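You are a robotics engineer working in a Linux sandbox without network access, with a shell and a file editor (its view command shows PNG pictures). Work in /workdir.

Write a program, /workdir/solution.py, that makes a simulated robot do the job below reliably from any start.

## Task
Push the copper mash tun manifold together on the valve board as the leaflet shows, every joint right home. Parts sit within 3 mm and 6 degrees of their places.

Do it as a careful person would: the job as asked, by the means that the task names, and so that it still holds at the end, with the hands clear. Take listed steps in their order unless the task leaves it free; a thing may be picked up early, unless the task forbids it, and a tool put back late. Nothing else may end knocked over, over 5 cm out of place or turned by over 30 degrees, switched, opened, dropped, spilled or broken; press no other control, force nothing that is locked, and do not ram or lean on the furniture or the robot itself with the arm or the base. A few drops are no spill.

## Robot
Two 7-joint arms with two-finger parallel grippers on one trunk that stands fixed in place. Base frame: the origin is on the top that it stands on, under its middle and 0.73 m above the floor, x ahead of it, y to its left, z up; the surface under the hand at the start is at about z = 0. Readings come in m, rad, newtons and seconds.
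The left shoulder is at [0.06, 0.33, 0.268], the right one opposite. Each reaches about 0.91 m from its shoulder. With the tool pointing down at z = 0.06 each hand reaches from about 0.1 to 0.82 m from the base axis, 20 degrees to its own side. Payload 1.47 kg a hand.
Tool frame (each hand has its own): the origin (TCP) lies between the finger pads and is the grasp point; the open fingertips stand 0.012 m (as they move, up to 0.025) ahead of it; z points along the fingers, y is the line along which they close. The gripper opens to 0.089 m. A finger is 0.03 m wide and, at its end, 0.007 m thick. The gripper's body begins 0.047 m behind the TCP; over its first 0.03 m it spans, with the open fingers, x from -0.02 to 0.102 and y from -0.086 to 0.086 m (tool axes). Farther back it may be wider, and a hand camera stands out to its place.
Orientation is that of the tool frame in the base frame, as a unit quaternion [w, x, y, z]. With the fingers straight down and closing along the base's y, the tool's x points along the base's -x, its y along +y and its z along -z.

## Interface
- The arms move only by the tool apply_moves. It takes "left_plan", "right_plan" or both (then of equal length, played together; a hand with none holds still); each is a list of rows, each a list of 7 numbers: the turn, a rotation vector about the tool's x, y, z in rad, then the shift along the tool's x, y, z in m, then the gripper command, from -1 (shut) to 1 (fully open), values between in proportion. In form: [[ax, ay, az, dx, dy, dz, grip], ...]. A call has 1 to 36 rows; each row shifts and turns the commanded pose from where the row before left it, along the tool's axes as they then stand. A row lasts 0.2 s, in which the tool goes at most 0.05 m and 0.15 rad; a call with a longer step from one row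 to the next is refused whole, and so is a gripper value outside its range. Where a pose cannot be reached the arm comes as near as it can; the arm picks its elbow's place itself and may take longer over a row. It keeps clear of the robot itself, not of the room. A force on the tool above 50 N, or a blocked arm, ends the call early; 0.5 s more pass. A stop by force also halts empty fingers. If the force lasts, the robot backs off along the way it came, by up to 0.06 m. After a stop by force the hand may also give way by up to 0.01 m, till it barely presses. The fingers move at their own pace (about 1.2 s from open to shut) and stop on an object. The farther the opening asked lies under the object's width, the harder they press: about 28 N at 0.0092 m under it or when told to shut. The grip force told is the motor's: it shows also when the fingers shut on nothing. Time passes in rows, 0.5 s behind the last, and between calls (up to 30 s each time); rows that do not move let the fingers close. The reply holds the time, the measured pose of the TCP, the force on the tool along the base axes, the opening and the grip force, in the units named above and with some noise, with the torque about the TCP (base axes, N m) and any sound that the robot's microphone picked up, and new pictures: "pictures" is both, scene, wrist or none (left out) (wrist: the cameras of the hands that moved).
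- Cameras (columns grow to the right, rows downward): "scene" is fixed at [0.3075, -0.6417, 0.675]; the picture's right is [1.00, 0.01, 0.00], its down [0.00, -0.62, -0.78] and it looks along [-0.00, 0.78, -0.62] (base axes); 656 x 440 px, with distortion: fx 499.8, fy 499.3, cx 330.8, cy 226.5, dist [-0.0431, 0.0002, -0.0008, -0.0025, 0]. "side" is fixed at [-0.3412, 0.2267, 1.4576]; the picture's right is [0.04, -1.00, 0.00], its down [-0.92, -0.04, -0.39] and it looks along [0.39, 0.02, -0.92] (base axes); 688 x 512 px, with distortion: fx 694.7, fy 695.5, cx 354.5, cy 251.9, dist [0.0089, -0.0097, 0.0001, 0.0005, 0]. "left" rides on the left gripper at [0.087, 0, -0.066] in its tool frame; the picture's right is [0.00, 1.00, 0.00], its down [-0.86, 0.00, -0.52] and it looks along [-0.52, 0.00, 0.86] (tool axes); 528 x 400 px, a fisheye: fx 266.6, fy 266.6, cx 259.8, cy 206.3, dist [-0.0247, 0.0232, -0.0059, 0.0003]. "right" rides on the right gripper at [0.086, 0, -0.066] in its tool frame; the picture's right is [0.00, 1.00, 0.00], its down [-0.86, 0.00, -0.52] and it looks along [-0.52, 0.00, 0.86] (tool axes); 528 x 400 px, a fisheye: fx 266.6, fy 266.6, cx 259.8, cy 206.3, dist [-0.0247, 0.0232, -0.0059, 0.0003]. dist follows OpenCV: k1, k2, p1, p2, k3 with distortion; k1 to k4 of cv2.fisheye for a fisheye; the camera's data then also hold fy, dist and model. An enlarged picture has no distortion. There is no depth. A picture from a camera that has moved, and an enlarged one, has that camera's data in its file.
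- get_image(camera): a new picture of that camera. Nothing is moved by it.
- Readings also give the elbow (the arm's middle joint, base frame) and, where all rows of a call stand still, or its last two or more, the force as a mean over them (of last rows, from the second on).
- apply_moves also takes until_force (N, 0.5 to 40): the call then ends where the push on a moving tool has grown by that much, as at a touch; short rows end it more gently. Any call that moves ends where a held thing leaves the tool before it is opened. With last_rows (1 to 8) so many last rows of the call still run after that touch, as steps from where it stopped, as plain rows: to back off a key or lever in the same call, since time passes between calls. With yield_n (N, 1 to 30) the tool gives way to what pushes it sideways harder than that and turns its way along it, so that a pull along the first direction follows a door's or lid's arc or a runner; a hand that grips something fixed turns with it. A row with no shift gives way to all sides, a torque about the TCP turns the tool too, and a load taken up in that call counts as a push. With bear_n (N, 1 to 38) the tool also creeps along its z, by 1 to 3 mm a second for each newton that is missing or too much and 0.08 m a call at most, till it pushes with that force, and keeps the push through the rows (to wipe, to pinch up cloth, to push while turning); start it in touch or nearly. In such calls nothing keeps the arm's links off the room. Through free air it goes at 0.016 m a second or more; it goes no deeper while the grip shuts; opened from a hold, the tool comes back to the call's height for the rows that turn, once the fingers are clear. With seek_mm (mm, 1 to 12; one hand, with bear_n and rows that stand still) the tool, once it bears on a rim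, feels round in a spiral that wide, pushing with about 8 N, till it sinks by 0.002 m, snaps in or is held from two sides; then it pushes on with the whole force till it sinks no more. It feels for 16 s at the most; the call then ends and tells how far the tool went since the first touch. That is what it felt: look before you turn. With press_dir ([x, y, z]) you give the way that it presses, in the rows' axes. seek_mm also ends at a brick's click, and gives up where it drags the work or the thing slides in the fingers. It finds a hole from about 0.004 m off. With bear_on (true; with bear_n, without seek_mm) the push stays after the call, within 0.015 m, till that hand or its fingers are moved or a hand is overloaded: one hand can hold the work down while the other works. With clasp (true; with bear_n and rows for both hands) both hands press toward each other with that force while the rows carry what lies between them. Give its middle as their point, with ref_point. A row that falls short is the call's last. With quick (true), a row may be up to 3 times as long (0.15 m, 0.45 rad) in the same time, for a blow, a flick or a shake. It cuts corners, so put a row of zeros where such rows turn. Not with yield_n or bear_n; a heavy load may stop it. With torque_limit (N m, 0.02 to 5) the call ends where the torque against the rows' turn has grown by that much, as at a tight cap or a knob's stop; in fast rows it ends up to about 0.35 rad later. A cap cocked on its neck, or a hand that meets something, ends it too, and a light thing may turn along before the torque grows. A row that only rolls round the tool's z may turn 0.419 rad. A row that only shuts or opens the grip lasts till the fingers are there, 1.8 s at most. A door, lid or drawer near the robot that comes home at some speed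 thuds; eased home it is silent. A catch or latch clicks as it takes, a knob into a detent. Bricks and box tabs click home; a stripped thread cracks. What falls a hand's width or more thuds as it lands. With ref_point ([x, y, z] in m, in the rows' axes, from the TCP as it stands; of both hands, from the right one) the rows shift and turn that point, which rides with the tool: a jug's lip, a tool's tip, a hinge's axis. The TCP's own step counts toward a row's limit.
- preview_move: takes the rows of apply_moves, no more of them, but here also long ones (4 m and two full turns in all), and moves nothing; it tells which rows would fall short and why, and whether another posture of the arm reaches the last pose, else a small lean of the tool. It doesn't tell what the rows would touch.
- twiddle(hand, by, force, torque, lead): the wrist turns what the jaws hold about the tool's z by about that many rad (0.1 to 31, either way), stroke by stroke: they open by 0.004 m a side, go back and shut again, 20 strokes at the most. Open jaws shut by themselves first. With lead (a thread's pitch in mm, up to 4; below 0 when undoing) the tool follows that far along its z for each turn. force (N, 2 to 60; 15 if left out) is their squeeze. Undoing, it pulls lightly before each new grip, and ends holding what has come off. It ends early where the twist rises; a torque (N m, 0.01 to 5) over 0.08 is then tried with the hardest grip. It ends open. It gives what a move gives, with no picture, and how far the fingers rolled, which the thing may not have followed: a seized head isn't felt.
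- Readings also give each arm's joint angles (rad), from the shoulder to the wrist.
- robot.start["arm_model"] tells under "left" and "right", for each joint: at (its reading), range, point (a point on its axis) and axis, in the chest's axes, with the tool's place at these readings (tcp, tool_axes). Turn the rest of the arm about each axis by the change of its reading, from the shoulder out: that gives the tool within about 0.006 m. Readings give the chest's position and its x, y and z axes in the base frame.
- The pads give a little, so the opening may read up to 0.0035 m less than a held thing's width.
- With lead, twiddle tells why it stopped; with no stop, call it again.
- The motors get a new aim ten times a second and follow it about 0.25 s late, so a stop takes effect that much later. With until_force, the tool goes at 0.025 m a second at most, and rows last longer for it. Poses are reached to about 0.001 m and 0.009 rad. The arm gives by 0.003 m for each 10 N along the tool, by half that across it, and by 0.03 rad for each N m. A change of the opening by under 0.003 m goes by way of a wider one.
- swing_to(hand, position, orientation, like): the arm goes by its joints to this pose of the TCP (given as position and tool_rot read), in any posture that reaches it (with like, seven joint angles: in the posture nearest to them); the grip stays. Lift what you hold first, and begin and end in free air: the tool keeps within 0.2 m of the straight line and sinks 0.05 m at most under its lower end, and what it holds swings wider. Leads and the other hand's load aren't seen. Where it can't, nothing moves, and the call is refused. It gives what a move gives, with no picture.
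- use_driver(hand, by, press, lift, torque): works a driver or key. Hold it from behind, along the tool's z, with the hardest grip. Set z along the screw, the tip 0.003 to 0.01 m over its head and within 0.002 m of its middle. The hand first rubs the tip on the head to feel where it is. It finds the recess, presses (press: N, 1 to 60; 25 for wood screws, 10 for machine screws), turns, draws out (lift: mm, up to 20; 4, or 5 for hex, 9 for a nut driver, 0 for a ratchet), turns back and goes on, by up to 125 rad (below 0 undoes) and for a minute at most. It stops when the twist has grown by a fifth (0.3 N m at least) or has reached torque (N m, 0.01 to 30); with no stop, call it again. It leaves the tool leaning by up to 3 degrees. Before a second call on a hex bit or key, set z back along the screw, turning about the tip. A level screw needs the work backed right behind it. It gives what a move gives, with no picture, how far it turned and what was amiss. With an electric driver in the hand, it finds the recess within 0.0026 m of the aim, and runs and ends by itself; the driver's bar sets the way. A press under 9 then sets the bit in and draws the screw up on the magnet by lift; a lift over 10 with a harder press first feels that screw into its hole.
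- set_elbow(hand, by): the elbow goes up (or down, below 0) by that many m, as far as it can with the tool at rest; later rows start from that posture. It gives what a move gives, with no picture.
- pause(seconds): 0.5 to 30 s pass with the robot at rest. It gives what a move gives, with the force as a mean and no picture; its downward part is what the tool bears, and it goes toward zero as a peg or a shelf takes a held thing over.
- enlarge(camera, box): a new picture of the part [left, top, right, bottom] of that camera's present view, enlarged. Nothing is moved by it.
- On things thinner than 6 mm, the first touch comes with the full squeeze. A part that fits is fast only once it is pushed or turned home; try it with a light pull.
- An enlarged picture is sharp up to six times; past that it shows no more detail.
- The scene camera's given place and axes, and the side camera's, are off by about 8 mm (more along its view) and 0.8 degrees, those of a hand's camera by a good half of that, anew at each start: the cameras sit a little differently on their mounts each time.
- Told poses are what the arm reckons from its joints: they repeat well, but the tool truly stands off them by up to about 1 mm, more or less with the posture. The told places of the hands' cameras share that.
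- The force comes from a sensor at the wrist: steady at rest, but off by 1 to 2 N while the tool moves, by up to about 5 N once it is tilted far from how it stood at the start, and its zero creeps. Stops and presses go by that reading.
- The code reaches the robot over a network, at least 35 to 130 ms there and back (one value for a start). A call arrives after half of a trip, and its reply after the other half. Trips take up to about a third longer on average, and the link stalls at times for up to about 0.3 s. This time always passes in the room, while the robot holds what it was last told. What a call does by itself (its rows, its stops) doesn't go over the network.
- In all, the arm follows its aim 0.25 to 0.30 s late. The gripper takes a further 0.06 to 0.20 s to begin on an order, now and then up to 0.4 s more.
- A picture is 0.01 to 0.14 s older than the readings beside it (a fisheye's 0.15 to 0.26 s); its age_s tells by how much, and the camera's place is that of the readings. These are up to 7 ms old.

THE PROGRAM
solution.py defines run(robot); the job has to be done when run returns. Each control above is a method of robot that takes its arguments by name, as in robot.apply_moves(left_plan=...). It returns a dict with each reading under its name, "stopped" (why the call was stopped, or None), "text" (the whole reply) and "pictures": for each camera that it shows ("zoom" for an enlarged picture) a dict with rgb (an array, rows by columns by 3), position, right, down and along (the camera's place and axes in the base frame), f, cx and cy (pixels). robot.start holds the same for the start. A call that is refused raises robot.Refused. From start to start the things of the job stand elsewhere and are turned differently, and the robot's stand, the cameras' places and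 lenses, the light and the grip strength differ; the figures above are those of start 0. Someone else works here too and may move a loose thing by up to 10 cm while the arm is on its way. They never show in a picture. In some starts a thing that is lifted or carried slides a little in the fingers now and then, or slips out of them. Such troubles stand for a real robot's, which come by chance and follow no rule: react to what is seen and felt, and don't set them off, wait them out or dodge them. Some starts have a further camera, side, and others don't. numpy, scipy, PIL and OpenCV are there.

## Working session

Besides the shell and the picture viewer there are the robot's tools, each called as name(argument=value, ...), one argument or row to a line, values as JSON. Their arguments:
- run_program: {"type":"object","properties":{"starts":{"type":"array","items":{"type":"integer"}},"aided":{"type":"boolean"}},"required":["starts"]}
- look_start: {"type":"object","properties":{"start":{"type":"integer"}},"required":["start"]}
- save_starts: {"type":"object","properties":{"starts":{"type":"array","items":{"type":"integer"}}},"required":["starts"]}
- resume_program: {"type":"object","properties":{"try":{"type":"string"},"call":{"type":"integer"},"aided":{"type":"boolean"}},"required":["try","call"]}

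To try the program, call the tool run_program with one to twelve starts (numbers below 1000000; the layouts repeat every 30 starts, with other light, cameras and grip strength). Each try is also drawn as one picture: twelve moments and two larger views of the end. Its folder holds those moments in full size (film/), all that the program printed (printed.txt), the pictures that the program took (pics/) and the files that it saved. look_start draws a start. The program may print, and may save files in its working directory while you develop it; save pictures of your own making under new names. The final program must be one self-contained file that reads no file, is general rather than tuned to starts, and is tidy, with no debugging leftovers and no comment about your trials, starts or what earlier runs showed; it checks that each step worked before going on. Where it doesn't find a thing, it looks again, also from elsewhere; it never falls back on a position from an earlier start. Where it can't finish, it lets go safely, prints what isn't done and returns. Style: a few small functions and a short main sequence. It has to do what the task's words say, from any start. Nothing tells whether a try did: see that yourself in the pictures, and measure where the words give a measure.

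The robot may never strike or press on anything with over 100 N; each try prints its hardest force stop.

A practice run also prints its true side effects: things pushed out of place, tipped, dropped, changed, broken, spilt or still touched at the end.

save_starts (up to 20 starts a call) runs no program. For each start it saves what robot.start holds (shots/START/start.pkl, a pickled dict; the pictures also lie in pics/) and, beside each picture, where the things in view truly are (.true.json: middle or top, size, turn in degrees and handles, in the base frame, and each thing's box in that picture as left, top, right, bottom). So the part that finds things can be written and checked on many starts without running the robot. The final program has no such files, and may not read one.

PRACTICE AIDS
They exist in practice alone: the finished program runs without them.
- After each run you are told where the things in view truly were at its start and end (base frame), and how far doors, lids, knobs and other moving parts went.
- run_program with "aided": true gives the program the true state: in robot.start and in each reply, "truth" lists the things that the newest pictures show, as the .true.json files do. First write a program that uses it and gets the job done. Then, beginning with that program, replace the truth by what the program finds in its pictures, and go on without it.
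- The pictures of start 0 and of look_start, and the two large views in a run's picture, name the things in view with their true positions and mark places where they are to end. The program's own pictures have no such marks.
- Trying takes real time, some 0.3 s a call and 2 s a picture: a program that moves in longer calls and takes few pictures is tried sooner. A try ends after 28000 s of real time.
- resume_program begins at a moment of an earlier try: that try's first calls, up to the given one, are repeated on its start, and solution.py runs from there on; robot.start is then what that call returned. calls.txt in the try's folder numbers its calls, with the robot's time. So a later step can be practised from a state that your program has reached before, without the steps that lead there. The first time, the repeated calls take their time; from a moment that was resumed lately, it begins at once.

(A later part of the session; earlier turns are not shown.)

```bash
cd /workdir && cat src/50_bench.py
```

```text
# ---------------------------------------------------------------- the bench

# A step's part goes onto its host; its anchor is the last fitting before it, and -1 stands for the valve.
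Step = namedtuple('Step', 'kind seat host anchor')
STEPS = [Step(kind, flat(-PITCH * i / 2, 0, AXIS - 0.0004), i - 1, max(i - 2 + i % 2, -1))
         for i, kind in enumerate(['tee', 'short pipe'] * 3 + ['elbow'])]
STEPS += [Step('drilled pipe', flat(-PITCH * i, 0.0895, AXIS, -np.pi / 2), 2 * i, 2 * i) for i in range(4)]
STEPS += [Step('stop end', flat(-PITCH * i, 0.159, AXIS, -np.pi / 2), 7 + i, 2 * i) for i in range(4)]


class Bench:
    """What is known of the room, and the moves through free air that keep clear of it."""

    def __init__(self, robot):
        self.both = self.arms = [Arm(robot, 'left'), Arm(robot, 'right')]
        self.board = self.leaflet = self.mill = None
        self.loose, self.fitted, self.busy = [], {}, self.both[0]
        self.misses, self.visits = [], []       # the hovering poses and the parts' places that this step has tried

    def on_board(self, kind, z=0.0):
        return Thing(kind, self.board.T @ flat(z=z))

    def centre(self):
        return placed(self.board.T, CORNERS['board'].mean(0))

    def above_board(self, point, margin=0.0):
        return room(np.array([[*point[:2], 0, margin]]), [self.on_board('slab')]) < 0

    def seat(self, number):
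        """Where the part of a step is pushed to: a little deeper into its joints than the drawing has it."""
        drawn = STEPS[number].seat
        return self.board.T @ shifted(drawn, OVERTRAVEL * (X + (-Y if drawn[1, 3] else Y)))

    def drift(self, number):
        """How far the part of a step lies from its seat."""
        return self.fitted[number].place - self.seat(number)[:3, 3] if number >= 0 else np.zeros(3)

    def slack(self, number, T):
        """How far a part at this pose stands out of the joints up to its anchor, how far aside and how far below."""
        seat = self.seat(number)
        return (seat[:3, 3] + self.drift(STEPS[number].anchor) - T[:3, 3]) @ seat[:3, :3]

    def in_joint(self, number, T):
        out, aside, below = self.slack(number, T)
        return -0.008 < out < DEPTH - 0.002 and abs(aside) < 0.015 and abs(below) < 0.005 and T[:3, 0] @ self.seat(number)[:3, 0] > 0.95

    def fault(self, number):
        """How far a fitted part is from its place or from being home, whichever is worse."""
        return max(norm(self.drift(number)[:2]), self.slack(number, self.fitted[number].T)[0])

    def missing(self):
        return [number for number in range(len(STEPS)) if number not in self.fitted]

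    def in_the_way(self, part, number):
        """Whether a part lies where that of a step has to go."""
        return room(part_balls(part.kind, part.T), [Thing(STEPS[number].kind, self.seat(number) @ flat(x)) for x in (0, -0.03)]) < 0.02

    def is_last(self, number):
        return all(STEPS[other].host != number for other in self.fitted)

    def telling(self):
        """The steps whose parts can be measured: all but the pipes that are covered at both ends."""
        return [number for number in sorted(self.fitted) if self.is_last(number) or not STEPS[number].kind.endswith('pipe')]

    def in_sight(self, *without):
        """The known things that can hide a part or pass for one."""
        things = [self.leaflet, self.mill, self.on_board('valve'), self.on_board('stub', AXIS), *self.loose, *self.fitted.values()]
        return [thing for thing in things if thing and thing not in without]

    def furniture(self):
        """The tall things. Nothing is known of the room behind the farthest thing that was seen."""
        things = [Thing('trunk', pose()), *(Thing('arm base', pose(arm.base)) for arm in self.both)]
        if self.leaflet:
            back = max([self.leaflet.place[0] + 0.2] + [part.place[0] + 0.09 for part in self.loose])
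            things += [Thing('wall', flat(back)), Thing('wall', flat(0, self.both[0].wall, 0, np.pi / 2))]
        return things + [thing for thing in (self.leaflet, self.mill) if thing]

    def obstacles(self, *without):
        return self.furniture() + self.in_sight(self.leaflet, self.mill, *without) + [self.on_board('slab'), self.on_board('strip')]

    def other(self, arm):
        return self.both[arm is self.both[0]]

    def travel(self, arm, goal):
        """Bring a hand to a pose in free air, after the other one has made room."""
        self.park(self.other(arm))
        self.busy = arm
        self.fly(arm, goal)

    def park(self, arm):
        berth = hand_pose((0.42, arm.base[1], 0.74), 0, 1.3)
        if apart(arm.now, berth) > 0.02:
            self.fly(arm, berth)

    def fly(self, arm, goal):
        if arm.now[2, 3] < min(HOVER, goal[2, 3]) - 0.01:
            arm.move(backed(arm.aim, min(HOVER, goal[2, 3]) - arm.aim[2, 3]))
        if arm.is_at(goal):
            return
        things, ends = self.furniture() + [Thing('table', flat(z=0.1))], [arm.now, goal]
        margin = min(0.02, *(room(arm.balls(T), things) - 0.004 for T in ends))
        middle = at_height(between(*ends, 0.5), max(arm.now[2, 3], goal[2, 3]) + 0.03)
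        gates = [hand_pose((0.33, T[1, 3], z), heading_of(S)) for z, T, S in product((0.2, 0.36), ends, ends)]
        fronts = [hand_pose(arm.base + (0.28, 0, 0.22), heading_of(T) - arm.azimuth(T[:3, 3])) for T in ends]
        detours = [[], [middle], *([gate] for gate in gates + fronts), fronts, [at_height(T, 0.36) for T in ends]]
        clear = (detour for detour in detours
                 if (path := arm.route(*detour, goal)) and all(room(arm.balls(T), things) > margin for T in path))
        if not any(all(arm.swing(T) for T in detour + [goal]) for detour in islice(clear, 2)):
            self.misses.append((arm, goal))
            raise OutOfReach(f'the {arm.name} hand cannot get there')

    def strain(self, arm, T):
        """What it costs to work with this arm there rather than with the nearer one at an easy distance."""
        own, other = (each.distance(placed(T, -0.2 * UP)) for each in (arm, self.other(arm)))
        return 0.4 * (arm is not self.arms[0]) + 6 * max(0.25 - own, own - 0.56, 0) + 10 * max(0.23 - other, 0)

    def setbacks(self, arm, T):
        """A cost for going again to a hovering pose that has not led anywhere in this step."""
        return sum(0.6 + 0.6 * (arm is other) for other, S in self.misses if apart(T, S) < 0.025 and angle_between(T, S) < 0.4)

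    def station(self, eye, heading, arms):
        """Put a hand's camera at a place, looking down. Gives the arm, or None if it cannot be done."""
        for arm, swerve, lean in product(arms, (0, 0.5, -0.5), (0.27, 0.55, 0)):
            T = hand_pose((0, 0, 0), heading(arm) + swerve, lean)
            T = shifted(T, eye - (T @ arm.lens)[:3, 3])
            if arm.posture(T) is not None and room(arm.balls(T), self.furniture()) > 0.025:
                with suppress(OutOfReach):
                    self.travel(arm, T)
                    return arm
        return None

    def find_board(self):
        """Find the board from high up; gives the views."""
        for x, y in ((0.36, 0.2), (0.3, 0.3), (0.38, 0.1)):
            views = [arm.look() for arm in self.both
                     if self.station((x, arm.side * y, 0.45), lambda arm: -arm.side * np.pi / 2, [arm])]
            if board := views and find_board(views):
                self.move_board(board)
                return views
        raise Trouble('the valve board is not in sight')

    def move_board(self, board):
        for part in self.fitted.values():
            part.T = board.T @ inv(self.board.T) @ part.T
        self.board = board

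    def track_board(self, arm):
        """The board lies loose, so its place is checked before each use."""
        board = Thing('board', self.board.T)
        good, seen = refine(board, [arm.look()], PLANAR, self.in_sight(), (8, 6, 4, 3, 2, 1.5, 1.2))[0]
        if good < 0.6 * seen:
            raise Trouble('the board is no longer where it was')
        self.move_board(board)

    def calibrate(self, arm):
        """Learn how a hand's camera sits on its mount, from the board's edges as the hand turns over two places."""
        views, centre, near = [], self.centre(), arm is self.arms[0]
        toward = np.copysign(1, arm.base[1] - centre[1])
        for along, z in ((0.12, 0.14), (-0.1, 0.25)) if near else ((0.19, 0.14), (0.1, 0.25)):
            place = np.array([centre[0] - 0.01, centre[1] + toward * along, z])
            for swerve in np.array([-2.35, -0.8, 0.8, 2.35]) * (-1 if views else 1):
                with suppress(OutOfReach):
                    self.travel(arm, hand_pose(place, arm.azimuth(place) + swerve))
                    views.append(arm.look())
        if len(views) < 4:
            raise Trouble(f'the {arm.name} camera cannot be checked against the board')
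        board, freedom = (self.board, PLANAR) if near else (Thing('board', self.board.T), SLIDING)
        refine(board, views, freedom, self.in_sight(), (12, 10, 8, 6, 4, 3, 2, 2, 1.5, 1.5), arm.mount)

    def sort_out(self, views, point, reach):
        """Add the unknown parts near a point to the loose ones; gives them."""
        found, ground = [], BOARD_TOP * self.above_board(point)
        point = np.r_[point[:2], np.clip(point[2], ground + SOCKET, 0.04)]
        while len(found) < 6 and (part := recognise(views, point, reach, self.in_sight())):
            found.append(part)
            self.loose.append(part)
        return found

    def scan(self, x, y):
        """Bring the list of loose parts up to date for a band across the table."""
        arms = self.arms if abs(y - self.arms[0].base[1]) < 0.5 else self.arms[::-1]
        arm = self.station(np.array([x, y, 0.4]), lambda arm: np.copysign(np.pi / 2, y - arm.base[1]), arms)
        if not arm:
            return
        view = arm.look()
        self.mill = self.mill or find_mill(view)
        elsewhere = [part for part in self.loose if abs(part.place[1] - y) > BAND]
        self.loose = elsewhere[:]
        for middle, length in copper_spots(view, self.in_sight()):
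            self.sort_out([arm.zoom(middle, length + 0.08)], middle, length / 2)
        self.loose = [part for part in self.loose if part in elsewhere or abs(part.place[1] - y) < BAND + 0.02]

    def survey(self, x=0.33, shift=0.0):
        for offset in (0.5, 0.3, 0.1, -0.1, -0.3, -0.5):
            self.scan(x, self.centre()[1] + self.arms[0].side * offset + shift)

    def hover_over(self, point):
        """Bring a hand to where its camera has a close look at a point; gives the arm and a second such pose."""
        options = []
        for arm, heading, lean in product(self.arms, circle(12), (0, 0.3, 0.6, 0.9, -0.3, -0.55)):
            T = hand_pose(point, heading, lean)
            T = T @ flat(z=(HOVER - point[2]) / T[2, 2])
            outside = self.above_board(point) and not self.above_board((T @ arm.lens)[:3, 3], -0.01)
            options.append((max(lean, -2 * lean) + 0.05 * angle_between(arm.now, T) + self.strain(arm, T) + 0.5 * outside, arm, T))
        for _, arm, T in sorted(options, key=lambda option: option[0]):
            for second in (T @ flat(y=0.06), T @ flat(y=-0.06)):
                free = min(room(arm.balls(S), self.furniture()) for S in (T, second))
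                if free > 0.015 and arm.posture(T, second) is not None and not self.setbacks(arm, T):
                    with suppress(OutOfReach):
                        self.travel(arm, T)
                        return arm, second
        raise Trouble('no camera gets near enough')

    def measure(self, number):
        """Find a fitted part's exact place from close above it. One that has left its joint counts as loose again."""
        part = self.fitted[number]
        for _ in range(3):
            arm = self.hover_over(placed(part.T, -0.4 * nose(part.kind) * X))[0]
            self.track_board(arm)
            if seen := confirmed(part, arm.zoom(part.place, 2 * SPAN[part.kind] + 0.06), self.in_sight(), astray=0.012):
                break
            self.misses.append((arm, arm.now))
        if self.is_last(number) and not (seen and self.in_joint(number, part.T)):
            self.loose.append(self.fitted.pop(number))
            raise Trouble(f'the {part.kind} is not in its joint')
        if not seen:
            raise Trouble(f'a fitted {part.kind} is not where it should be')

    def examine(self, part):
        """Recognise a loose part and those that touch it afresh from two close views; gives it, or None if it is not there."""
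        self.visits.append(part.place)
        arm, second = self.hover_over(part.place)
        views = [arm.zoom(part.place, SPAN[part.kind] + 0.12)]
        arm.move(second)
        views.append(arm.zoom(part.place, SPAN[part.kind] + 0.12))
        self.loose = [other for other in self.loose if room(part_balls(other.kind, other.T), [part]) > 0.002]
        found = self.sort_out(views, np.r_[part.place[:2], part.bottom + SOCKET], SPAN[part.kind] / 2 + 0.015)
        same = min((each for each in found if each.kind == part.kind), key=lambda each: apart(each.T, part.T), default=None)
        if same and self.lies_ready(same):
            same.T = flat(*same.place[:2], BOARD_TOP + RADIUS[same.kind], heading_of(same.T))
            refine(same, views, PLANAR, self.in_sight(same), (1.5, 1, 0.8))
        return same

    def tries(self, part):
        return sum(norm(part.place - place) < 0.025 for place in self.visits)

    def lies_ready(self, part):
        """Whether a part lies flat on the board, off the strip."""
        flat_out = flat(*part.place[:2], BOARD_TOP + RADIUS[part.kind], heading_of(part.T))
        level = part.tilt < 0.0025 / SPAN[part.kind] + 0.01 and apart(part.T, flat_out) < 0.005
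        return level and self.above_board(part.place) and room(part_balls(part.kind, flat_out), [self.on_board('strip')]) > 0
```

```bash
cd /workdir && cat src/60_grip.py
```

```text
# ---------------------------------------------------------------- gripping and moving parts
# A grip closes at a point of the part, either square to a round leg or along a fixed axis.
# Each part's first grip is the one that leaves its joint free.

Grip = namedtuple('Grip', 'cost point axis round width')
ACROSS, OFFSET = LEG + SOCKET, (LEG - SOCKET) / 2
GRIPS = {
    'tee': [Grip(0, OFFSET * Y, Y, False, ACROSS), Grip(0.3, 0 * X, X, False, 2 * LEG), Grip(0.3, 0.005 * Y, UP, False, 2 * SOCKET)]
    + [Grip(0.6, 0.031 * leg, leg, True, 2 * SOCKET) for leg in (X, -X, Y)],
    'elbow': [Grip(0, 0.01 * leg + OFFSET * other, other, False, ACROSS) for leg, other in ((X, Y), (Y, X))]
    + [Grip(0.3, 0.007 * (X + Y), UP, False, 2 * SOCKET), Grip(0.3, OFFSET * (X + Y), unit(X - Y), False, 2 ** 0.5 * ACROSS)]
    + [Grip(0.6, 0.031 * leg, leg, True, 2 * SOCKET) for leg in (X, Y)],
    'short pipe': [Grip(20 * abs(at), at * X, X, True, 2 * PIPE) for at in (-0.012, 0, 0.012, -0.024, 0.024)]
    + [Grip(0.4 + 30 * abs(at), at * Y, X, False, 0.0456) for at in (0, 0.008, -0.008)],
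    'drilled pipe': [Grip(10 * abs(at), at * X, X, True, 2 * PIPE) for at in (0.03, 0, -0.03, 0.05, -0.05, 0.07, -0.07)],
    'stop end': [Grip(40 * abs(at), at * X, X, True, 2 * SOCKET) for at in (0, 0.008, -0.008)]
    + [Grip(0.4 + 30 * abs(at), at * Y, X, False, 0.0216) for at in (0, 0.008, -0.008)]
    + [Grip(0.8 + abs(skew), at * X, unit(X + skew * Y), True, 2 * SOCKET) for at in (0.012, -0.012) for skew in (0, 0.3, -0.3)],
}
LEANS = (0, 0.3, -0.3, 0.55, -0.55, -0.7, 0.8, 1.05)
Hold = namedtuple('Hold', 'cost arm T width opening')


def gripping_pose(part, grip, sense, lean):
    """The hand's pose for a grip, with the pads' lower corner a little below the point gripped."""
    axis = part.T[:3, :3] @ grip.axis
    y = sense * (unit(np.cross(UP + 1e-6 * Y, axis)) if grip.round else axis)
    z = unit(y * y[2] - UP)
    R = np.column_stack([np.cross(y, z), y, z]) @ turn(lean * Y)
    depth = 0.0085 if part.kind in FITTINGS or lean else 0.0075
    inward = min(0.015, 0.5 * depth / max(abs(np.sin(lean)), 1e-6))
    on_pad = (np.sign(lean) * (inward - 0.015), 0, fingertip(grip.width) - (depth - inward * abs(np.sin(lean))) / np.cos(lean))
    return pose(placed(part.T, grip.point) - R @ on_pad, R)


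def way_down(T):
    return [backed(T, rise) for rise in (0, 0.015, 0.03, 0.06, 0.09, 0.12)]


def reaches(arm, *poses):
    return arm.posture(over(poses[0]), *poses) is not None


def holds(bench, part, grips, leans, *without):
    """The ways in which a hand can come down on a part and grip it, the best first."""
    things, options = bench.obstacles(part, *without), []
    floor = Thing('table', flat(z=max(0, part.bottom - 0.001)))
    for grip, sense, lean in product(grips, (1, -1), leans):
        if not grip.round and abs(part.T[2, :3] @ grip.axis) > 0.6:
            continue
        T = gripping_pose(part, grip, sense, lean)
        for spare, least in ((0.012, 0.005), (0.006, 0.001)):
            free = min(room(hand_balls(S, grip.width + spare), things) for S in way_down(T))
            if free > least and room(hand_balls(T, grip.width + spare), [floor, part]) > 0.001:
                cost = grip.cost + 0.8 * abs(lean) + 2 * abs(T[2, 1]) + 0.002 / spare + 0.002 / free
                options += [Hold(cost + bench.strain(arm, T) + bench.setbacks(arm, over(T)), arm, T, grip.width, grip.width + spare)
                            for arm in bench.arms]
                break
    return (hold for hold in sorted(options, key=lambda hold: hold.cost) if reaches(hold.arm, hold.T))


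def make_sure(arm, *poses):
    if not arm.follows(*poses):
        raise OutOfReach(f'the {arm.name} arm would meet the robot itself')


def descend(arm, T, feeling=True):
    if arm.move(T, **({'until_force': 6} if feeling else {})) or not arm.is_at(T):
        raise Trouble('the hand met something on its way down')


def grasp(bench, part, hold):
    """Grip a part after a last look at it, and note how it sits in the hand."""
    arm, relative, on_board = hold.arm, inv(part.T) @ hold.T, bench.above_board(part.place)
    bench.travel(arm, over(hold.T))
    bench.misses.append((arm, over(hold.T)))
    if on_board:
        bench.track_board(arm)
    arm.grip = 2 * hold.opening / FULL_OPENING - 1
    make_sure(arm, hold.T)
    arm.grip = 2 * max(hold.opening, 0.05) / FULL_OPENING - 1
    descend(arm, backed(hold.T, 0.05), feeling=not on_board)
    view, expected = arm.zoom(part.place, 2 * SPAN[part.kind] + 0.03), part.place
    if not confirmed(part, view, bench.in_sight()):
        raise Trouble(f'the {part.kind} does not lie as it seemed to')
    if not on_board:            # its height is uncertain, and one view tells nothing along the line of sight
        sight = unit(expected - view.eye)
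        part.T = shifted(part.T, (expected - part.place) @ sight * sight)
    arm.jaws(hold.opening)
    T = part.T @ relative
    arm.creep(backed(T, 0.024), step=0.01)
    arm.creep(T, step=0.004, until_force=5)
    if apart(arm.now, T) > (0.003 if on_board else 0.006):       # a tray's edge leaves room for a shallow grip
        raise Trouble('a finger landed on something')
    arm.jaws(hold.width - 0.012)
    off = inv(T) @ arm.now       # the jaws centre the part between them; the rest of the arm's error stays
    off = pose(off[:3, 3] * (1, 0, 1), turn(angles(off[:3, :3]) * Y))
    arm.width, arm.origin = hold.width, arm.now
    if not arm.holds():
        arm.let_go()
        raise Trouble(f'the fingers missed the {part.kind}')
    arm.cargo = Thing(part.kind, inv(relative @ off))


def release(bench, arm):
    """Let go of the cargo where it is and draw back."""
    bench.loose += arm.carried()
    arm.let_go()


def pick_up(bench, part, hold):
    """Grip a loose part and raise it a little, unless something holds it down."""
    arm = hold.arm
    grasp(bench, part, hold)
    bench.loose.remove(part)
    arm.creep(backed(arm.origin, 0.004))
    if arm.move(backed(arm.origin, 0.02), step=0.005, until_force=5):
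        arm.move(arm.origin, step=0.004)
        release(bench, arm)
        raise Trouble('the part does not come up with the hand')


def carry(bench, arm, goal):
    """Take the cargo to a pose, low and at an easy pace where the way allows, so that a fall would do no harm."""
    things, ends = bench.obstacles(), [arm.now, goal]
    hang = max(T[2, 3] - arm.balls(T)[:, 2:].dot((1, -1)).min() for T in ends)
    for height in hang + np.array([0.062, 0.09, 0.13]):
        start, end = (backed(T, max(height - T[2, 3], 0)) for T in ends)
        path = [at_height(T, height) for T in arm.route(end, joints=arm.solve(start, arm.joints)) or ()]
        sweep = (between(*pair, share) for pair in pairwise([start] + path) for share in (0.25, 0.5, 0.75, 1))
        free = path and all(room(arm.balls(T), things) > 0.004 for T in sweep)
        if free and arm.posture(*path) is not None and arm.follows(start, *path, goal):
            if arm.move(start) or arm.move(*path, step=0.035) or not arm.is_at(path[-1]):
                raise Trouble(f'the {arm.name} hand was held up on its way')
            break
    else:
        bench.travel(arm, over(goal))
        make_sure(arm, goal)
    descend(arm, goal)


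def resting_places(bench, part, number):
    """Free places on the board where a part can lie flat till its step comes, the nearest to its seat first."""
    things, places = [thing for thing in bench.obstacles(part) if thing.kind not in ('slab', 'strip')], []
    seat, sooner = bench.seat(number), [step for step in bench.missing() if step < number]
    for x, y, yaw in grid([*np.arange(-6, 1) * PITCH / 2, 0.047, 0.08, 0.115], (0.062, 0.115, 0.155), circle(4)):
        T = bench.board.T @ flat(x, y, RADIUS[part.kind], yaw)
        balls = part_balls(part.kind, T)
        free = room(balls, things) > 0.01 and not any(bench.in_the_way(Thing(part.kind, T), step) for step in sooner)
        if free and room(balls * (1, 1, 0, 0), [bench.on_board('strip', -BOARD_TOP)]) > 0.004:
            places.append((3 * apart(T, seat) + 0.4 * angle_between(T, seat), Thing(part.kind, T)))
    return [place for _, place in sorted(places, key=lambda place: place[0])]


def laying_pose(bench, part, hold, rest):
    """The hand's pose that lays a held part at a pose of rest, and how far the part then drops; or None."""
    relative = inv(part.T) @ hold.T
    bottom = Thing(part.kind, rest).bottom
    lowest = min(bottom, hand_balls(rest @ relative, hold.opening)[:, 2:].dot((1, -1)).min())
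    T = shifted(rest @ relative, (BOARD_TOP - lowest) * UP)
    if T[2, 2] > -0.42 or not reaches(hold.arm, T):
        return None
    things = [thing for thing in bench.obstacles(part) if thing.kind != 'slab']
    balls = [np.vstack([hand_balls(S, hold.opening), part_balls(part.kind, S @ inv(relative))]) for S in way_down(T)]
    return (T, bottom - lowest) if min(room(each, things) for each in balls) > 0.003 else None


def plan_fetch(bench, part, number):
    """The best grip on a part and the hand's pose that lays it flat where it can be taken to its seat; or None.

    A part that stands or leans may be let go with a share of its tilt left, so that it topples flat.
    """
    places, options = resting_places(bench, part, number), []
    onward = cache(lambda place: getattr(plan_join(bench, place, number, part), 'cost', 5))
    hinge = part.tilt * unit(np.cross(UP, part.T[:3, 2])) @ part.T[:3, :3]
    for hold in islice(holds(bench, part, GRIPS[part.kind], LEANS), 24):
        for share, place in product((0, 0.3, 0.6) if part.tilt > 0.3 else (0,), places):
            cost = hold.cost + 3 * share * part.tilt
            if any(option[0] < cost + 1.4 for option in options):
                break
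            if laying := laying_pose(bench, part, hold, place.T @ pose(rotation=turn(share * hinge))):
                T, drop = laying
                options.append((cost + 300 * drop + bench.setbacks(hold.arm, over(T)) + onward(place), hold, T))
    return min(options, key=lambda option: option[0])[1:] if options else None


def fetch(bench, part, hold, T):
    """Carry a part to the board and lay it down there."""
    arm = hold.arm
    pick_up(bench, part, hold)
    carry(bench, arm, backed(T, 0.015))
    arm.move(shifted(T, -0.008 * UP), step=0.002, until_force=3)
    release(bench, arm)


def put_back(bench, arm):
    """Set the cargo down where it came from, or else right below the hand; feel the way in either case."""
    with suppress(Trouble):
        carry(bench, arm, backed(arm.origin, 0.015))
    with suppress(Trouble):
        home = arm.is_at(backed(arm.origin, 0.015))
        arm.move(shifted(arm.origin, -0.003 * UP) if home else at_height(arm.now, 0.02), step=0.003, until_force=4)
    release(bench, arm)


def pushing_pose(part, way, heading, lean):
    """Shut fingers just behind a part, with their tips at the height of its middle."""
    T = hand_pose((0, 0, 0), heading, lean)
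    balls = hand_balls(T, 0)[:, :3]
    tips = balls[balls[:, 2] < balls[:, 2].min() + 0.012]
    T = shifted(T, part.place - (*tips.mean(0)[:2], tips[:, 2].min() + 0.001))
    behind = (placed(part.T, CORNERS[part.kind]) @ way).min() - ((tips + T[:3, 3]) @ way).max()
    return shifted(T, (behind - 0.006) * way)


def plan_shove(bench, part):
    """An arm and its path that push a part out to where it can be gripped, by the shortest free way; or None."""
    things, shares = bench.obstacles(part), np.linspace(0, 1, 7)
    snug = min(room(part_balls(part.kind, part.T), things), 0) - 0.001
    for dearest, length, bearing in product((1.6, 3), (0.025, 0.05, 0.09, 0.13), heading_of(part.T) + circle(8)):
        way = turn(bearing * UP) @ X
        end = Thing(part.kind, shifted(part.T, length * way))
        if (not 0.08 < end.place[0] < 0.55
                or any(room(part_balls(part.kind, between(part.T, end.T, share)), things) < snug for share in shares)
                or all(hold.cost > dearest for hold in holds(bench, end, GRIPS[part.kind], LEANS, part))):
            continue
        for aside, lean, skew, side in product((0, 0.007, -0.007), LEANS[:-1], (0, 0.25, -0.25, 0.5, -0.5), circle(4)):
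            start = shifted(pushing_pose(part, way, bearing + side + skew, lean), aside * np.cross(UP, way))
            goal = shifted(start, (length + 0.006) * way)
            path = way_down(start) + [between(start, goal, share) for share in shares] + way_down(goal)
            for arm in bench.arms if all(room(hand_balls(T, 0), things) > 0.002 for T in path) else ():
                if not bench.setbacks(arm, over(start)) and reaches(arm, start, goal):
                    return arm, start, goal
    return None


def shove(bench, part, arm, start, goal):
    """Push a part along the table with shut fingers."""
    way = unit((goal - start)[:3, 3])
    bench.travel(arm, over(start))
    bench.misses.append((arm, over(start)))
    arm.jaws(0)
    make_sure(arm, start, goal)
    descend(arm, start)
    arm.move(goal, step=0.004, until_force=8)
    part.T = shifted(part.T, max((arm.now - start)[:3, 3] @ way - 0.006, 0) * way)
    clear = shifted(arm.aim, -0.004 * way)
    arm.move(clear, over(clear))
    arm.jaws(0.05)
```

```bash
cd /workdir && cat src/70_join.py src/90_main.py
```

```text
# ---------------------------------------------------------------- joining

# A joint has little play, so the part comes at it askew, hooks its leading edge and then straightens.
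# Rows: how far its nose is past the mouth (mm), how far aside (mm), how far turned (degrees).
HOOK = np.array([(-8, 3, 20), (-3.6, 3, 20), (-1.6, 2.5, 20), (-1.6, -1.4, 20), (1.6, -1.4, 12), (4.6, -0.7, 0), (8, 0, 0)])
Joining = namedtuple('Joining', 'cost lie hold side')
SAG = pose((0, 0, -0.0004), turn(-0.047 * Y))       # of a short pipe that is held at one end only


def mouth_of(bench, number):
    """Where the joint for a step begins, as its host truly lies; its axes are those of the step's seat."""
    step = STEPS[number]
    mouth = step.seat @ flat(nose(step.kind) - DEPTH)
    host = bench.fitted[step.host].T @ inv(STEPS[step.host].seat) if step.host in bench.fitted else bench.board.T
    return flat(*(host @ mouth)[:2, 3], BOARD_TOP + mouth[2, 3], heading_of(bench.seat(number)))


def standoff(bench, number):
    """Where a part is held while it is measured against its joint."""
    return mouth_of(bench, number) @ flat(-0.016 - nose(STEPS[number].kind), 0, 0.012)


def entry(bench, number, side):
    """The poses that take a part into its joint's mouth."""
    kind, mouth = STEPS[number].kind, mouth_of(bench, number)
    aside = side if kind.endswith('pipe') else -side
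    return [mouth @ flat(past, aside * off, 0, side * yaw) @ flat(-nose(kind)) for past, off, yaw in HOOK * (1e-3, 1e-3, np.pi / 180)]


def plan_join(bench, part, number, *without):
    """For a part that lies on the board: which way round it goes in, the grip, and the side to come from; or None."""
    home, things, options = mouth_of(bench, number) @ flat(DEPTH - nose(part.kind)), bench.obstacles(part, *without), []
    others = [thing for thing in bench.in_sight(part, bench.fitted.get(STEPS[number].host), *without) if thing.kind != 'stub']
    leeway = {side: min(room(part_balls(part.kind, T), others) for T in entry(bench, number, side)) for side in (1, -1)}
    sides = [side for side in sorted(leeway, key=lambda side: -min(leeway[side], 0.01)) if leeway[side] > 0.002]
    for lie in part.lies():
        for hold in holds(bench, Thing(part.kind, lie), GRIPS[part.kind][:1], (0, 0.25, 0.5, -0.25), part, *without):
            relative = inv(lie) @ hold.T
            blind = 0.8 * (relative[0, 0] < 0) - 2 * min(hold.T[2, 0], 0)      # the camera had better see the joint
            cost = hold.cost + bench.strain(hold.arm, home @ relative) + blind + 0.1 * angle_between(lie, home)
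            for side in sides if all(cost < option.cost for option in options) else ():
                poses = [T @ relative for T in [standoff(bench, number), *entry(bench, number, side), home]]
                if min(room(hand_balls(T, hold.opening), things) for T in poses) > 0.0015 and reaches(hold.arm, *poses):
                    options.append(Joining(cost, lie, hold, side))
                    break
    return options[-1] if options else None


def line_up(bench, arm, number):
    """Hold the cargo before its joint and measure both in one picture, unless the cargo hides the joint."""
    carry(bench, arm, backed(standoff(bench, number) @ inv(arm.cargo.T), 0.008))
    arm.creep(standoff(bench, number) @ inv(arm.cargo.T), step=0.01)
    view, part = arm.zoom(mouth_of(bench, number)[:3, 3], 0.13), arm.carried()[0]
    if not confirmed(part, view, bench.in_sight(), SLIDING) or apart(part.T, arm.carried()[0].T) > 0.0025:
        raise Trouble(f'the {part.kind} has slid in the fingers')
    host = bench.fitted.get(STEPS[number].host) or bench.on_board('stub', AXIS)
    if arm.cargo.T[0, 0] > 0 and not confirmed(host, view, bench.in_sight() + [part], astray=0.006):
        raise Trouble('the joint is not where it should be')


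def hook_in(bench, arm, number, side):
    """Feel the cargo into its joint. Where it catches, back out the same way."""
    path = [T @ inv(arm.cargo.T) for T in entry(bench, number, side)]
    arm.creep(shifted(path[0], 0.004 * UP), step=0.004)
    arm.creep(path[0])
    if arm.creep(*path[1:], step=0.0012, until_force=6):
        reached = min(range(len(path)), key=lambda i: apart(path[i], arm.now))
        arm.move(*path[max(reached - 1, 0)::-1], step=0.002)
        raise Trouble(f'the {arm.cargo.kind} catches on the rim')


def push_home(bench, arm, number):
    """Push the cargo along its seat's line to the end of its joint, let go, and measure how it lies."""
    seat, anchor = bench.seat(number), STEPS[number].anchor
    try:
        arm.ease_to(seat @ flat(max(bench.drift(anchor) @ seat[:3, 0], 0)) @ inv(arm.cargo.T), until_force=6)
    finally:
        part = arm.carried()[0]
        bench.fitted[number] = Thing(part.kind, flat(*part.place[:2], seat[2, 3], heading_of(part.T)))
        arm.let_go()
    if part.kind == 'short pipe':
        bench.fitted[number].T = bench.fitted[number].T @ SAG
    if anchor >= 0:
        bench.measure(anchor)
    bench.measure(number)


def join(bench, part, number, joining):
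    """Take a part from the board and push it onto its joint."""
    arm, part.T = joining.hold.arm, joining.lie
    if number > 0 and part.T[:3, 0] @ joining.hold.T[:3, 0] < 0:
        bench.measure(STEPS[number].host)
    pick_up(bench, part, joining.hold)
    line_up(bench, arm, number)
    hook_in(bench, arm, number, joining.side)
    push_home(bench, arm, number)


def put_right(bench, number, tolerance):
    """Measure a fitted part; if it is off, take hold of it where it lies and push it home. Tells whether it was off."""
    bench.measure(number)
    if bench.fault(number) < tolerance:
        return False
    while (anchor := STEPS[number].anchor) >= 0 and bench.drift(anchor) @ bench.seat(number)[:3, 0] > 0.001:
        number = anchor         # it has given way and taken the part along
    part = bench.fitted[number]
    grips = GRIPS[part.kind][-1:] if part.kind in FITTINGS else GRIPS[part.kind][:1]
    pipes = [other for other in bench.fitted.values() if other.kind.endswith('pipe')]
    hold = next(holds(bench, part, grips, (0, 0.25, -0.25, 0.5), *pipes), None)
    if not hold:
        raise Trouble(f'no grip on a fitted {part.kind} is free')
    grasp(bench, part, hold)
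    push_home(bench, hold.arm, number)
    return True


# ---------------------------------------------------------------- the job

ATTEMPTS, BUMPS = 25, 3             # without a further part being fitted; in all
ROUGH, FINE = 0.003, 0.0015         # the faults that are put up with on the way and at the end


def next_part(bench, number):
    """The loose part for a step that is nearest to hand; the table is searched anew if none is known."""
    kind, seat = STEPS[number].kind, bench.seat(number)
    for x, shift in ((0.33, 0), (0.25, 0.1), (0.42, -0.1), (None, None)):
        if parts := [part for part in bench.loose if part.kind == kind]:
            return min(parts, key=lambda part: apart(part.T, seat) - bench.above_board(part.place) + 0.2 * bench.tries(part))
        if x:
            bench.survey(x, shift)
    raise Trouble(f'no loose {kind} is in sight')


def bring_on(bench, sought, number):
    """Bring a part one stage on toward a step's seat: out into the open, onto the board, or into its joint."""
    part, due = bench.examine(sought), number == bench.missing()[0]
    if not part:
        print(f'The {sought.kind} is not where it was seen.')
        if bench.tries(sought) == 1:
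            bench.scan(0.3, sought.place[1])
    elif joined := due and [T for T in part.lies() if bench.in_joint(number, T)]:
        bench.loose.remove(part)
        bench.fitted[number] = Thing(part.kind, flat(*part.place[:2], bench.seat(number)[2, 3], heading_of(joined[0])))
    elif way := due and bench.lies_ready(part) and plan_join(bench, part, number):
        join(bench, part, number, way)
    elif way := plan_fetch(bench, part, number):
        fetch(bench, part, *way)
    elif way := plan_shove(bench, part):
        shove(bench, part, *way)
    else:
        raise OutOfReach(f'no grip on the {part.kind} is free')


def advance(bench, attempts):
    """Do the next thing that the manifold needs. Tells whether it is whole and was found true all over."""
    missing = bench.missing()
    if not missing:
        return not any([put_right(bench, number, FINE + 0.0001 * min(attempts, 5)) for number in bench.telling()])
    if crooked := [number for number in bench.telling() if bench.fault(number) > ROUGH]:
        put_right(bench, crooked[0], ROUGH)
        return False
    part = next_part(bench, missing[0])
    strays = [other for other in bench.loose if other is not part and bench.in_the_way(other, missing[0])]
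    if strays:
        bring_on(bench, strays[0], max((step for step in missing if STEPS[step].kind == strays[0].kind), default=missing[-1]))
    else:
        bring_on(bench, part, missing[0])
    return False


def empty_hand(bench, arm):
    """Set down what a hand still holds after a setback."""
    cargo, arm.cargo = arm.cargo, None
    if cargo:
        arm.move(arm.aim, arm.aim, arm.aim)
        if arm.holds():
            arm.cargo = cargo
            put_back(bench, arm)
        else:
            arm.let_go()


def recover(bench):
    """After a setback, look afresh at everything near the place where it happened."""
    place = bench.busy.now[:3, 3]
    at_board = bench.above_board(place, 0.025)
    empty_hand(bench, bench.busy)
    if at_board:
        bench.find_board()
    bench.scan(0.33, place[1])
    for number in bench.telling() if at_board else ():
        bench.measure(number)


def prepare(bench):
    bench.leaflet = find_leaflet(bench.find_board(), bench.centre())
    bench.arms = sorted(bench.arms, key=lambda arm: arm.distance(bench.centre()))
    for arm in bench.both:
        arm.wall = bench.centre()[1] + ELBOW_ROOM
    bench.calibrate(bench.arms[0])
    try:
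        bench.calibrate(bench.arms[1])
    except Trouble:
        bench.arms = bench.arms[:1]
    bench.survey()


def assemble(bench):
    most, attempts = 0, 0
    while attempts < ATTEMPTS and sum(arm.bumps for arm in bench.both) < BUMPS:
        try:
            if advance(bench, attempts):
                return
        except Trouble as trouble:
            print(f'With {len(bench.fitted)} parts fitted: {trouble}.')
            with suppress(Trouble):
                recover(bench)
        attempts += 1
        if len(bench.fitted) > most:
            most, attempts, bench.misses, bench.visits = len(bench.fitted), 0, [], []
    raise Trouble('the next part could not be fitted' if most < len(STEPS) else 'the manifold could not be set true')


def run(robot):
    bench = Bench(robot)
    try:
        prepare(bench)
        assemble(bench)
        print('The manifold is together, with every part measured at its place.')
    except (Trouble, robot.Refused) as trouble:
        print(f'Not done: {trouble}. {len(bench.fitted)} of {len(STEPS)} parts are fitted.')
    for arm in bench.both:
        with suppress(Trouble, robot.Refused):
            empty_hand(bench, arm)
            bench.park(arm)
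```

```bash
cd /workdir && cat dev/dbg.py; cat dev/mk.sh; cat dev/sum.sh; ls runs/035_start12 runs/035_start12/film
```

```text
# ================= dev wrapper
import pickle,time,os,traceback,builtins
np.set_printoptions(precision=4,suppress=True,linewidth=200)
FLIP=-90
D=dict(t=0,truth=[],n=0,calls=0,t0=time.time())
def log(*a):
    with open('log.txt','a') as f: builtins.print(f"[{D['calls']} {D['t']:.0f}s]",*a,file=f)
print=log
def mm(v): return np.round(np.asarray(v)*1e3,1)
class Spy:
    def __init__(s,r): s._r=r; s.start=r.start; s.Refused=r.Refused; s.note(r.start); D['start']=r.start
    def note(s,r):
        D['t']=r.get('time',D['t']); t=r.get('truth')
        if t: D['truth']=t.get('things',t) if isinstance(t,dict) else t
        for t in D['truth']:
            if t['name']=='valve board': D['board']=true_T(t)
    def __getattr__(s,n):
        f=getattr(s._r,n)
        def g(**k):
            D['calls']+=1
            if D['calls']>globals().get('MAXCALLS',2500): raise RuntimeError('too many calls')
            try: r=f(**k)
            except s.Refused as e: log('  REFUSED',n,str(e)[:200]); raise
            s.note(r)
            if 'short' in r['text'][:400] : log('  text',n,r['text'][:400].split(chr(10))[0])
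            if r.get('stopped'): log('  stop:',r['stopped'].replace('apply_moves stopped','').replace('the force on the tool changed by as much as was asked','FORCE').split(';')[0][:110])
            return r
        return g
def true_T(t):
    kind=t['name'].replace('copper ',''); yaw=t['yaw']+{'tee':180,'elbow':180,'short pipe':0,'valve board':180}.get(kind,90)
    if kind in FITTINGS and t['tilt']>170: yaw+=180 if kind=='tee' else FLIP
    T=flat(*t['centre'],np.radians(yaw))
    if kind=='valve board': return at_height(T,BOARD_TOP)@flat(0.0546,-0.0796)
    return T@flat(-0.00875*(kind=='elbow'),-0.00875*(kind in FITTINGS))
def versus(p):
    c=placed(p.T,(0.00875*(p.kind=='elbow'),0.00875*(p.kind in FITTINGS),0))
    if not D['truth']: return ''
    t=min(D['truth'],key=lambda t:norm(np.array(t['centre'])-c))
    return f"| {t['name']} err {mm(c-t['centre'])} dyaw {(np.degrees(heading_of(p.T)-heading_of(true_T(t)))+180)%360-180:.1f} ttilt {t['tilt']}"
def show(p): return f"{p.kind} {p.place.round(4)} yaw {np.degrees(heading_of(p.T)):.0f} tilt {np.degrees(p.tilt):.1f} q {getattr(p,'quality',0):.2f} {versus(p)}" if p else None
def draw(v,things,tag):
    im=v.rgb[...,::-1].copy()
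    for t in things:
        p,n=v.outline(t.solids(),[],0.005 if t.kind=='board' else 0.001)
        for x,y in v.pixels(p): cv2.circle(im,(int(x*16),int(y*16)),10,(0,255,0),-1,cv2.LINE_AA,4)
    os.makedirs('dbg',exist_ok=True); cv2.imwrite(f"dbg/{D['calls']:04d}_{tag}.jpg",im)
def wrap(owner,name,after):
    f=owner[name] if isinstance(owner,dict) else getattr(owner,name)
    def g(*a,**k):
        t=time.process_time(); r=f(*a,**k); after(r,time.process_time()-t,*a,**k); return r
    owner.__setitem__(name,g) if isinstance(owner,dict) else setattr(owner,name,g)
def _rec(r,dt,views,point,reach,others):
    if r or dt>0.1: log(f'  recognise{len(views)} {dt:.1f}s',show(r) or point.round(3))
    if (len(views)>1 and r) or (not r and dt>0.3): draw(views[0],[r] if r else [],'rec' if r else 'rec0')
    if len(views)>1 and (r.quality<0.78 if r else dt>1): pickle.dump(([{k:x for k,x in v.__dict__.items() if k not in('logs','redness','brightness','blind')} for v in views],point,reach,[(o.kind,o.T) for o in others]),open(f"dbg/{D['calls']:04d}_rec{'' if r else '0'}.pkl",'wb'))
wrap(globals(),'recognise',_rec)
def _cal(r,dt,b,arm):
    t=[t for t in D['truth'] if t['name']=='valve board']
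    log('calibrated',arm.name,mm(arm.mount),'board',b.board.place,np.degrees(heading_of(b.board.T)).round(2),'err',t and mm(b.board.place-true_T(t[0])[:3,3]),'leaflet',b.leaflet.place)
wrap(Bench,'calibrate',_cal)
def _fly(r,dt,b,arm,goal):
    q=arm.posture(goal)
    if q is not None and np.abs(q-arm.joints).max()>0.25: log('  posture differs',arm.name,q.round(2),arm.joints.round(2))
wrap(Bench,'fly',_fly)
def _con(r,dt,thing,view,others,*a,**k):
    t=Thing(thing.kind,thing.T); g,n=refine(t,[view],PLANAR,[o for o in others if o is not thing],(0.8,))[0]
    log('  confirmed',r,thing.kind,f'{g*1e3:.0f}/{n*1e3:.0f} {dt:.1f}s',versus(thing) if thing.kind in PARTS else '')
    if not r or g<0.7*n: draw(view,[thing],'con_'+thing.kind[:4])
wrap(globals(),'confirmed',_con)
def board_truth():
    return D.get('board')
def table(b):
    B=board_truth(); out=[]
    if B is not None: B=flat(*placed(B,(-0.0546,0.0796,0)),heading_of(b.board.T))@flat(0.0546,-0.0796)
    for n,p in sorted(b.fitted.items()):
        if n not in b.telling(): continue
        t=min(D['truth'],key=lambda t:apart(true_T(t),p.T)) if D['truth'] else None
        s=f"{n}:{mm(b.drift(n)@b.board.T[:3,:2])}"
        if t and B is not None and apart(true_T(t),p.T)<0.012:
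            s+=f"T{mm((inv(B)@true_T(t)-STEPS[n].seat)[:2,3])}"
        out.append(s)
    return ' '.join(out).replace('[ ','[').replace('  ',' ')
def checkpoint(b):
    arms={a.name:{k:v for k,v in a.__dict__.items() if k not in('robot','fisheye','cargo')} for a in b.both}
    th=lambda t:(t.kind,t.T)
    os.makedirs('ck',exist_ok=True)
    pickle.dump(dict(arms=arms,order=[a.name for a in b.arms],board=th(b.board),leaflet=th(b.leaflet),mill=b.mill and th(b.mill),loose=[th(t) for t in b.loose],fitted={n:th(t) for n,t in b.fitted.items()},start=D['start'],calls=D['calls']),open(f"ck/{D['calls']}.pkl",'wb'))
def _join(r,dt,b,part,n,j): log('JOINED',n,j.hold.arm.name,j.side,round(j.cost,2),table(b)); checkpoint(b)
wrap(globals(),'join',_join)
def _fetch(r,dt,b,part,hold,T): log('FETCHED',part.kind,(inv(b.board.T)@b.loose[-1].T)[:3,3]); checkpoint(b)
wrap(globals(),'fetch',_fetch)
wrap(globals(),'plan_fetch',lambda r,dt,b,part,n:log(f'  plan {dt:.1f}s',r and f'{r[0].arm.name} cost {r[0].cost:.2f} w {r[0].width:.3f} z {r[0].T[:3,2].round(2)} lay z {r[1][:3,2].round(2)}'))
wrap(globals(),'shove',lambda r,dt,b,part,arm,s,g:log('SHOVED',arm.name,part.kind,part.place,(g-s)[:3,3],s[:3,2]))
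def _prep(r,dt,b): log('PREPARED',[a.name for a in b.arms],len(b.loose),'mill',b.mill and (b.mill.place-b.centre()).round(3)); checkpoint(b)
wrap(globals(),'prepare',_prep)
if 'RESUME' in globals():
    ck=pickle.load(open(RESUME,'rb')); _init=Bench.__init__
    def init(b,robot):
        now=robot.start; robot.start=ck['start']; _init(b,robot); robot.start=now; D['start']=ck['start']; D['calls']=ck['calls']
        for a in b.both: a.__dict__.update(ck['arms'][a.name]); a.still=False
        b.arms=[a for n in ck['order'] for a in b.both if a.name==n]
        b.board,b.leaflet=Thing(*ck['board']),Thing(*ck['leaflet']); b.mill=ck.get('mill') and Thing(*ck['mill']); b.loose=[Thing(*t) for t in ck['loose']]; b.fitted={n:Thing(*t) for n,t in ck['fitted'].items()}
    Bench.__init__=init; prepare=lambda b:None
def _pr(r,dt,b,n,tol):
    if r: log('ADJUSTED',n,'fault',mm(b.fault(n)),table(b)); checkpoint(b)
wrap(globals(),'put_right',_pr)
wrap(Bench,'measure',lambda r,dt,b,n:log('  measured',n,mm(b.drift(n)@b.board.T[:3,:2]),'fault',mm(b.fault(n)),b.busy.name))
def _car(r,dt,b,arm,goal):
    q=arm.posture(arm.now)
    log(f'  carried {dt:.1f}s','' if q is None or np.abs(q-arm.joints).max()<0.3 else f'posture differs {q.round(2)} {arm.joints.round(2)}')
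wrap(globals(),'carry',_car)
def _asm(r,dt,b):
    log('FINISHED',table(b))
    B=board_truth()
    if B is not None:
        B=flat(*placed(B,(-0.0546,0.0796,0)),heading_of(b.board.T))@flat(0.0546,-0.0796); b.busy.robot.get_image(camera='scene')
        E=[(min(apart(true_T(t),B@s.seat) for t in D['truth'] if t['name'].endswith(s.kind))) for s in STEPS]
        log('TRUE errors',mm(E),'worst',mm(max(E)))
wrap(globals(),'assemble',_asm)
def _creep(r,dt,arm,*poses,**k):
    if k.get('until_force') and (arm.cargo or apart(poses[-1],arm.now)>0.002): log('    creep miss',mm((inv(poses[-1])@arm.now)[:3,3]),'F',(arm.now[:3,:3].T@arm.force).round(1))
wrap(Arm,'creep',_creep)
_run=run
def run(robot):
    try: _run(Spy(robot))
    except Exception: log(traceback.format_exc())
    log('END real',round(time.time()-D['t0']),'cpu',round(time.process_time()))
cd /workdir; cat src/[0-9]*.py $* dev/dbg.py > solution.py; python3 -m py_compile solution.py
for d in runs/$1_start*; do echo "== $d"; grep -E "With [0-9]+ parts|ADJUSTED|TRUE|Error|END|SHOVED|Not done|REFUSED|not where|WRONG" $d/log.txt | sed -E 's/(ADJUSTED [0-9]+ fault [0-9.]+).*/\1/; s/ [0-9]+s\]/]/; s/With ([0-9]+) parts fitted: /#\1 /; s/REFUSED.*/REF/' | cut -c1-130 | tr '\n' ';' | sed 's/;\[/ [/g'; echo; done
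runs/035_start12:
calls.txt
ck
dbg
film
film.png
log.txt
pics
printed.txt
solution.py

runs/035_start12/film:
00_0s.png
01_51s.png
02_127s.png
03_207s.png
04_326s.png
05_501s.png
06_768s.png
07_947s.png
08_1171s.png
09_1461s.png
10_1893s.png
11_2108s.png
```

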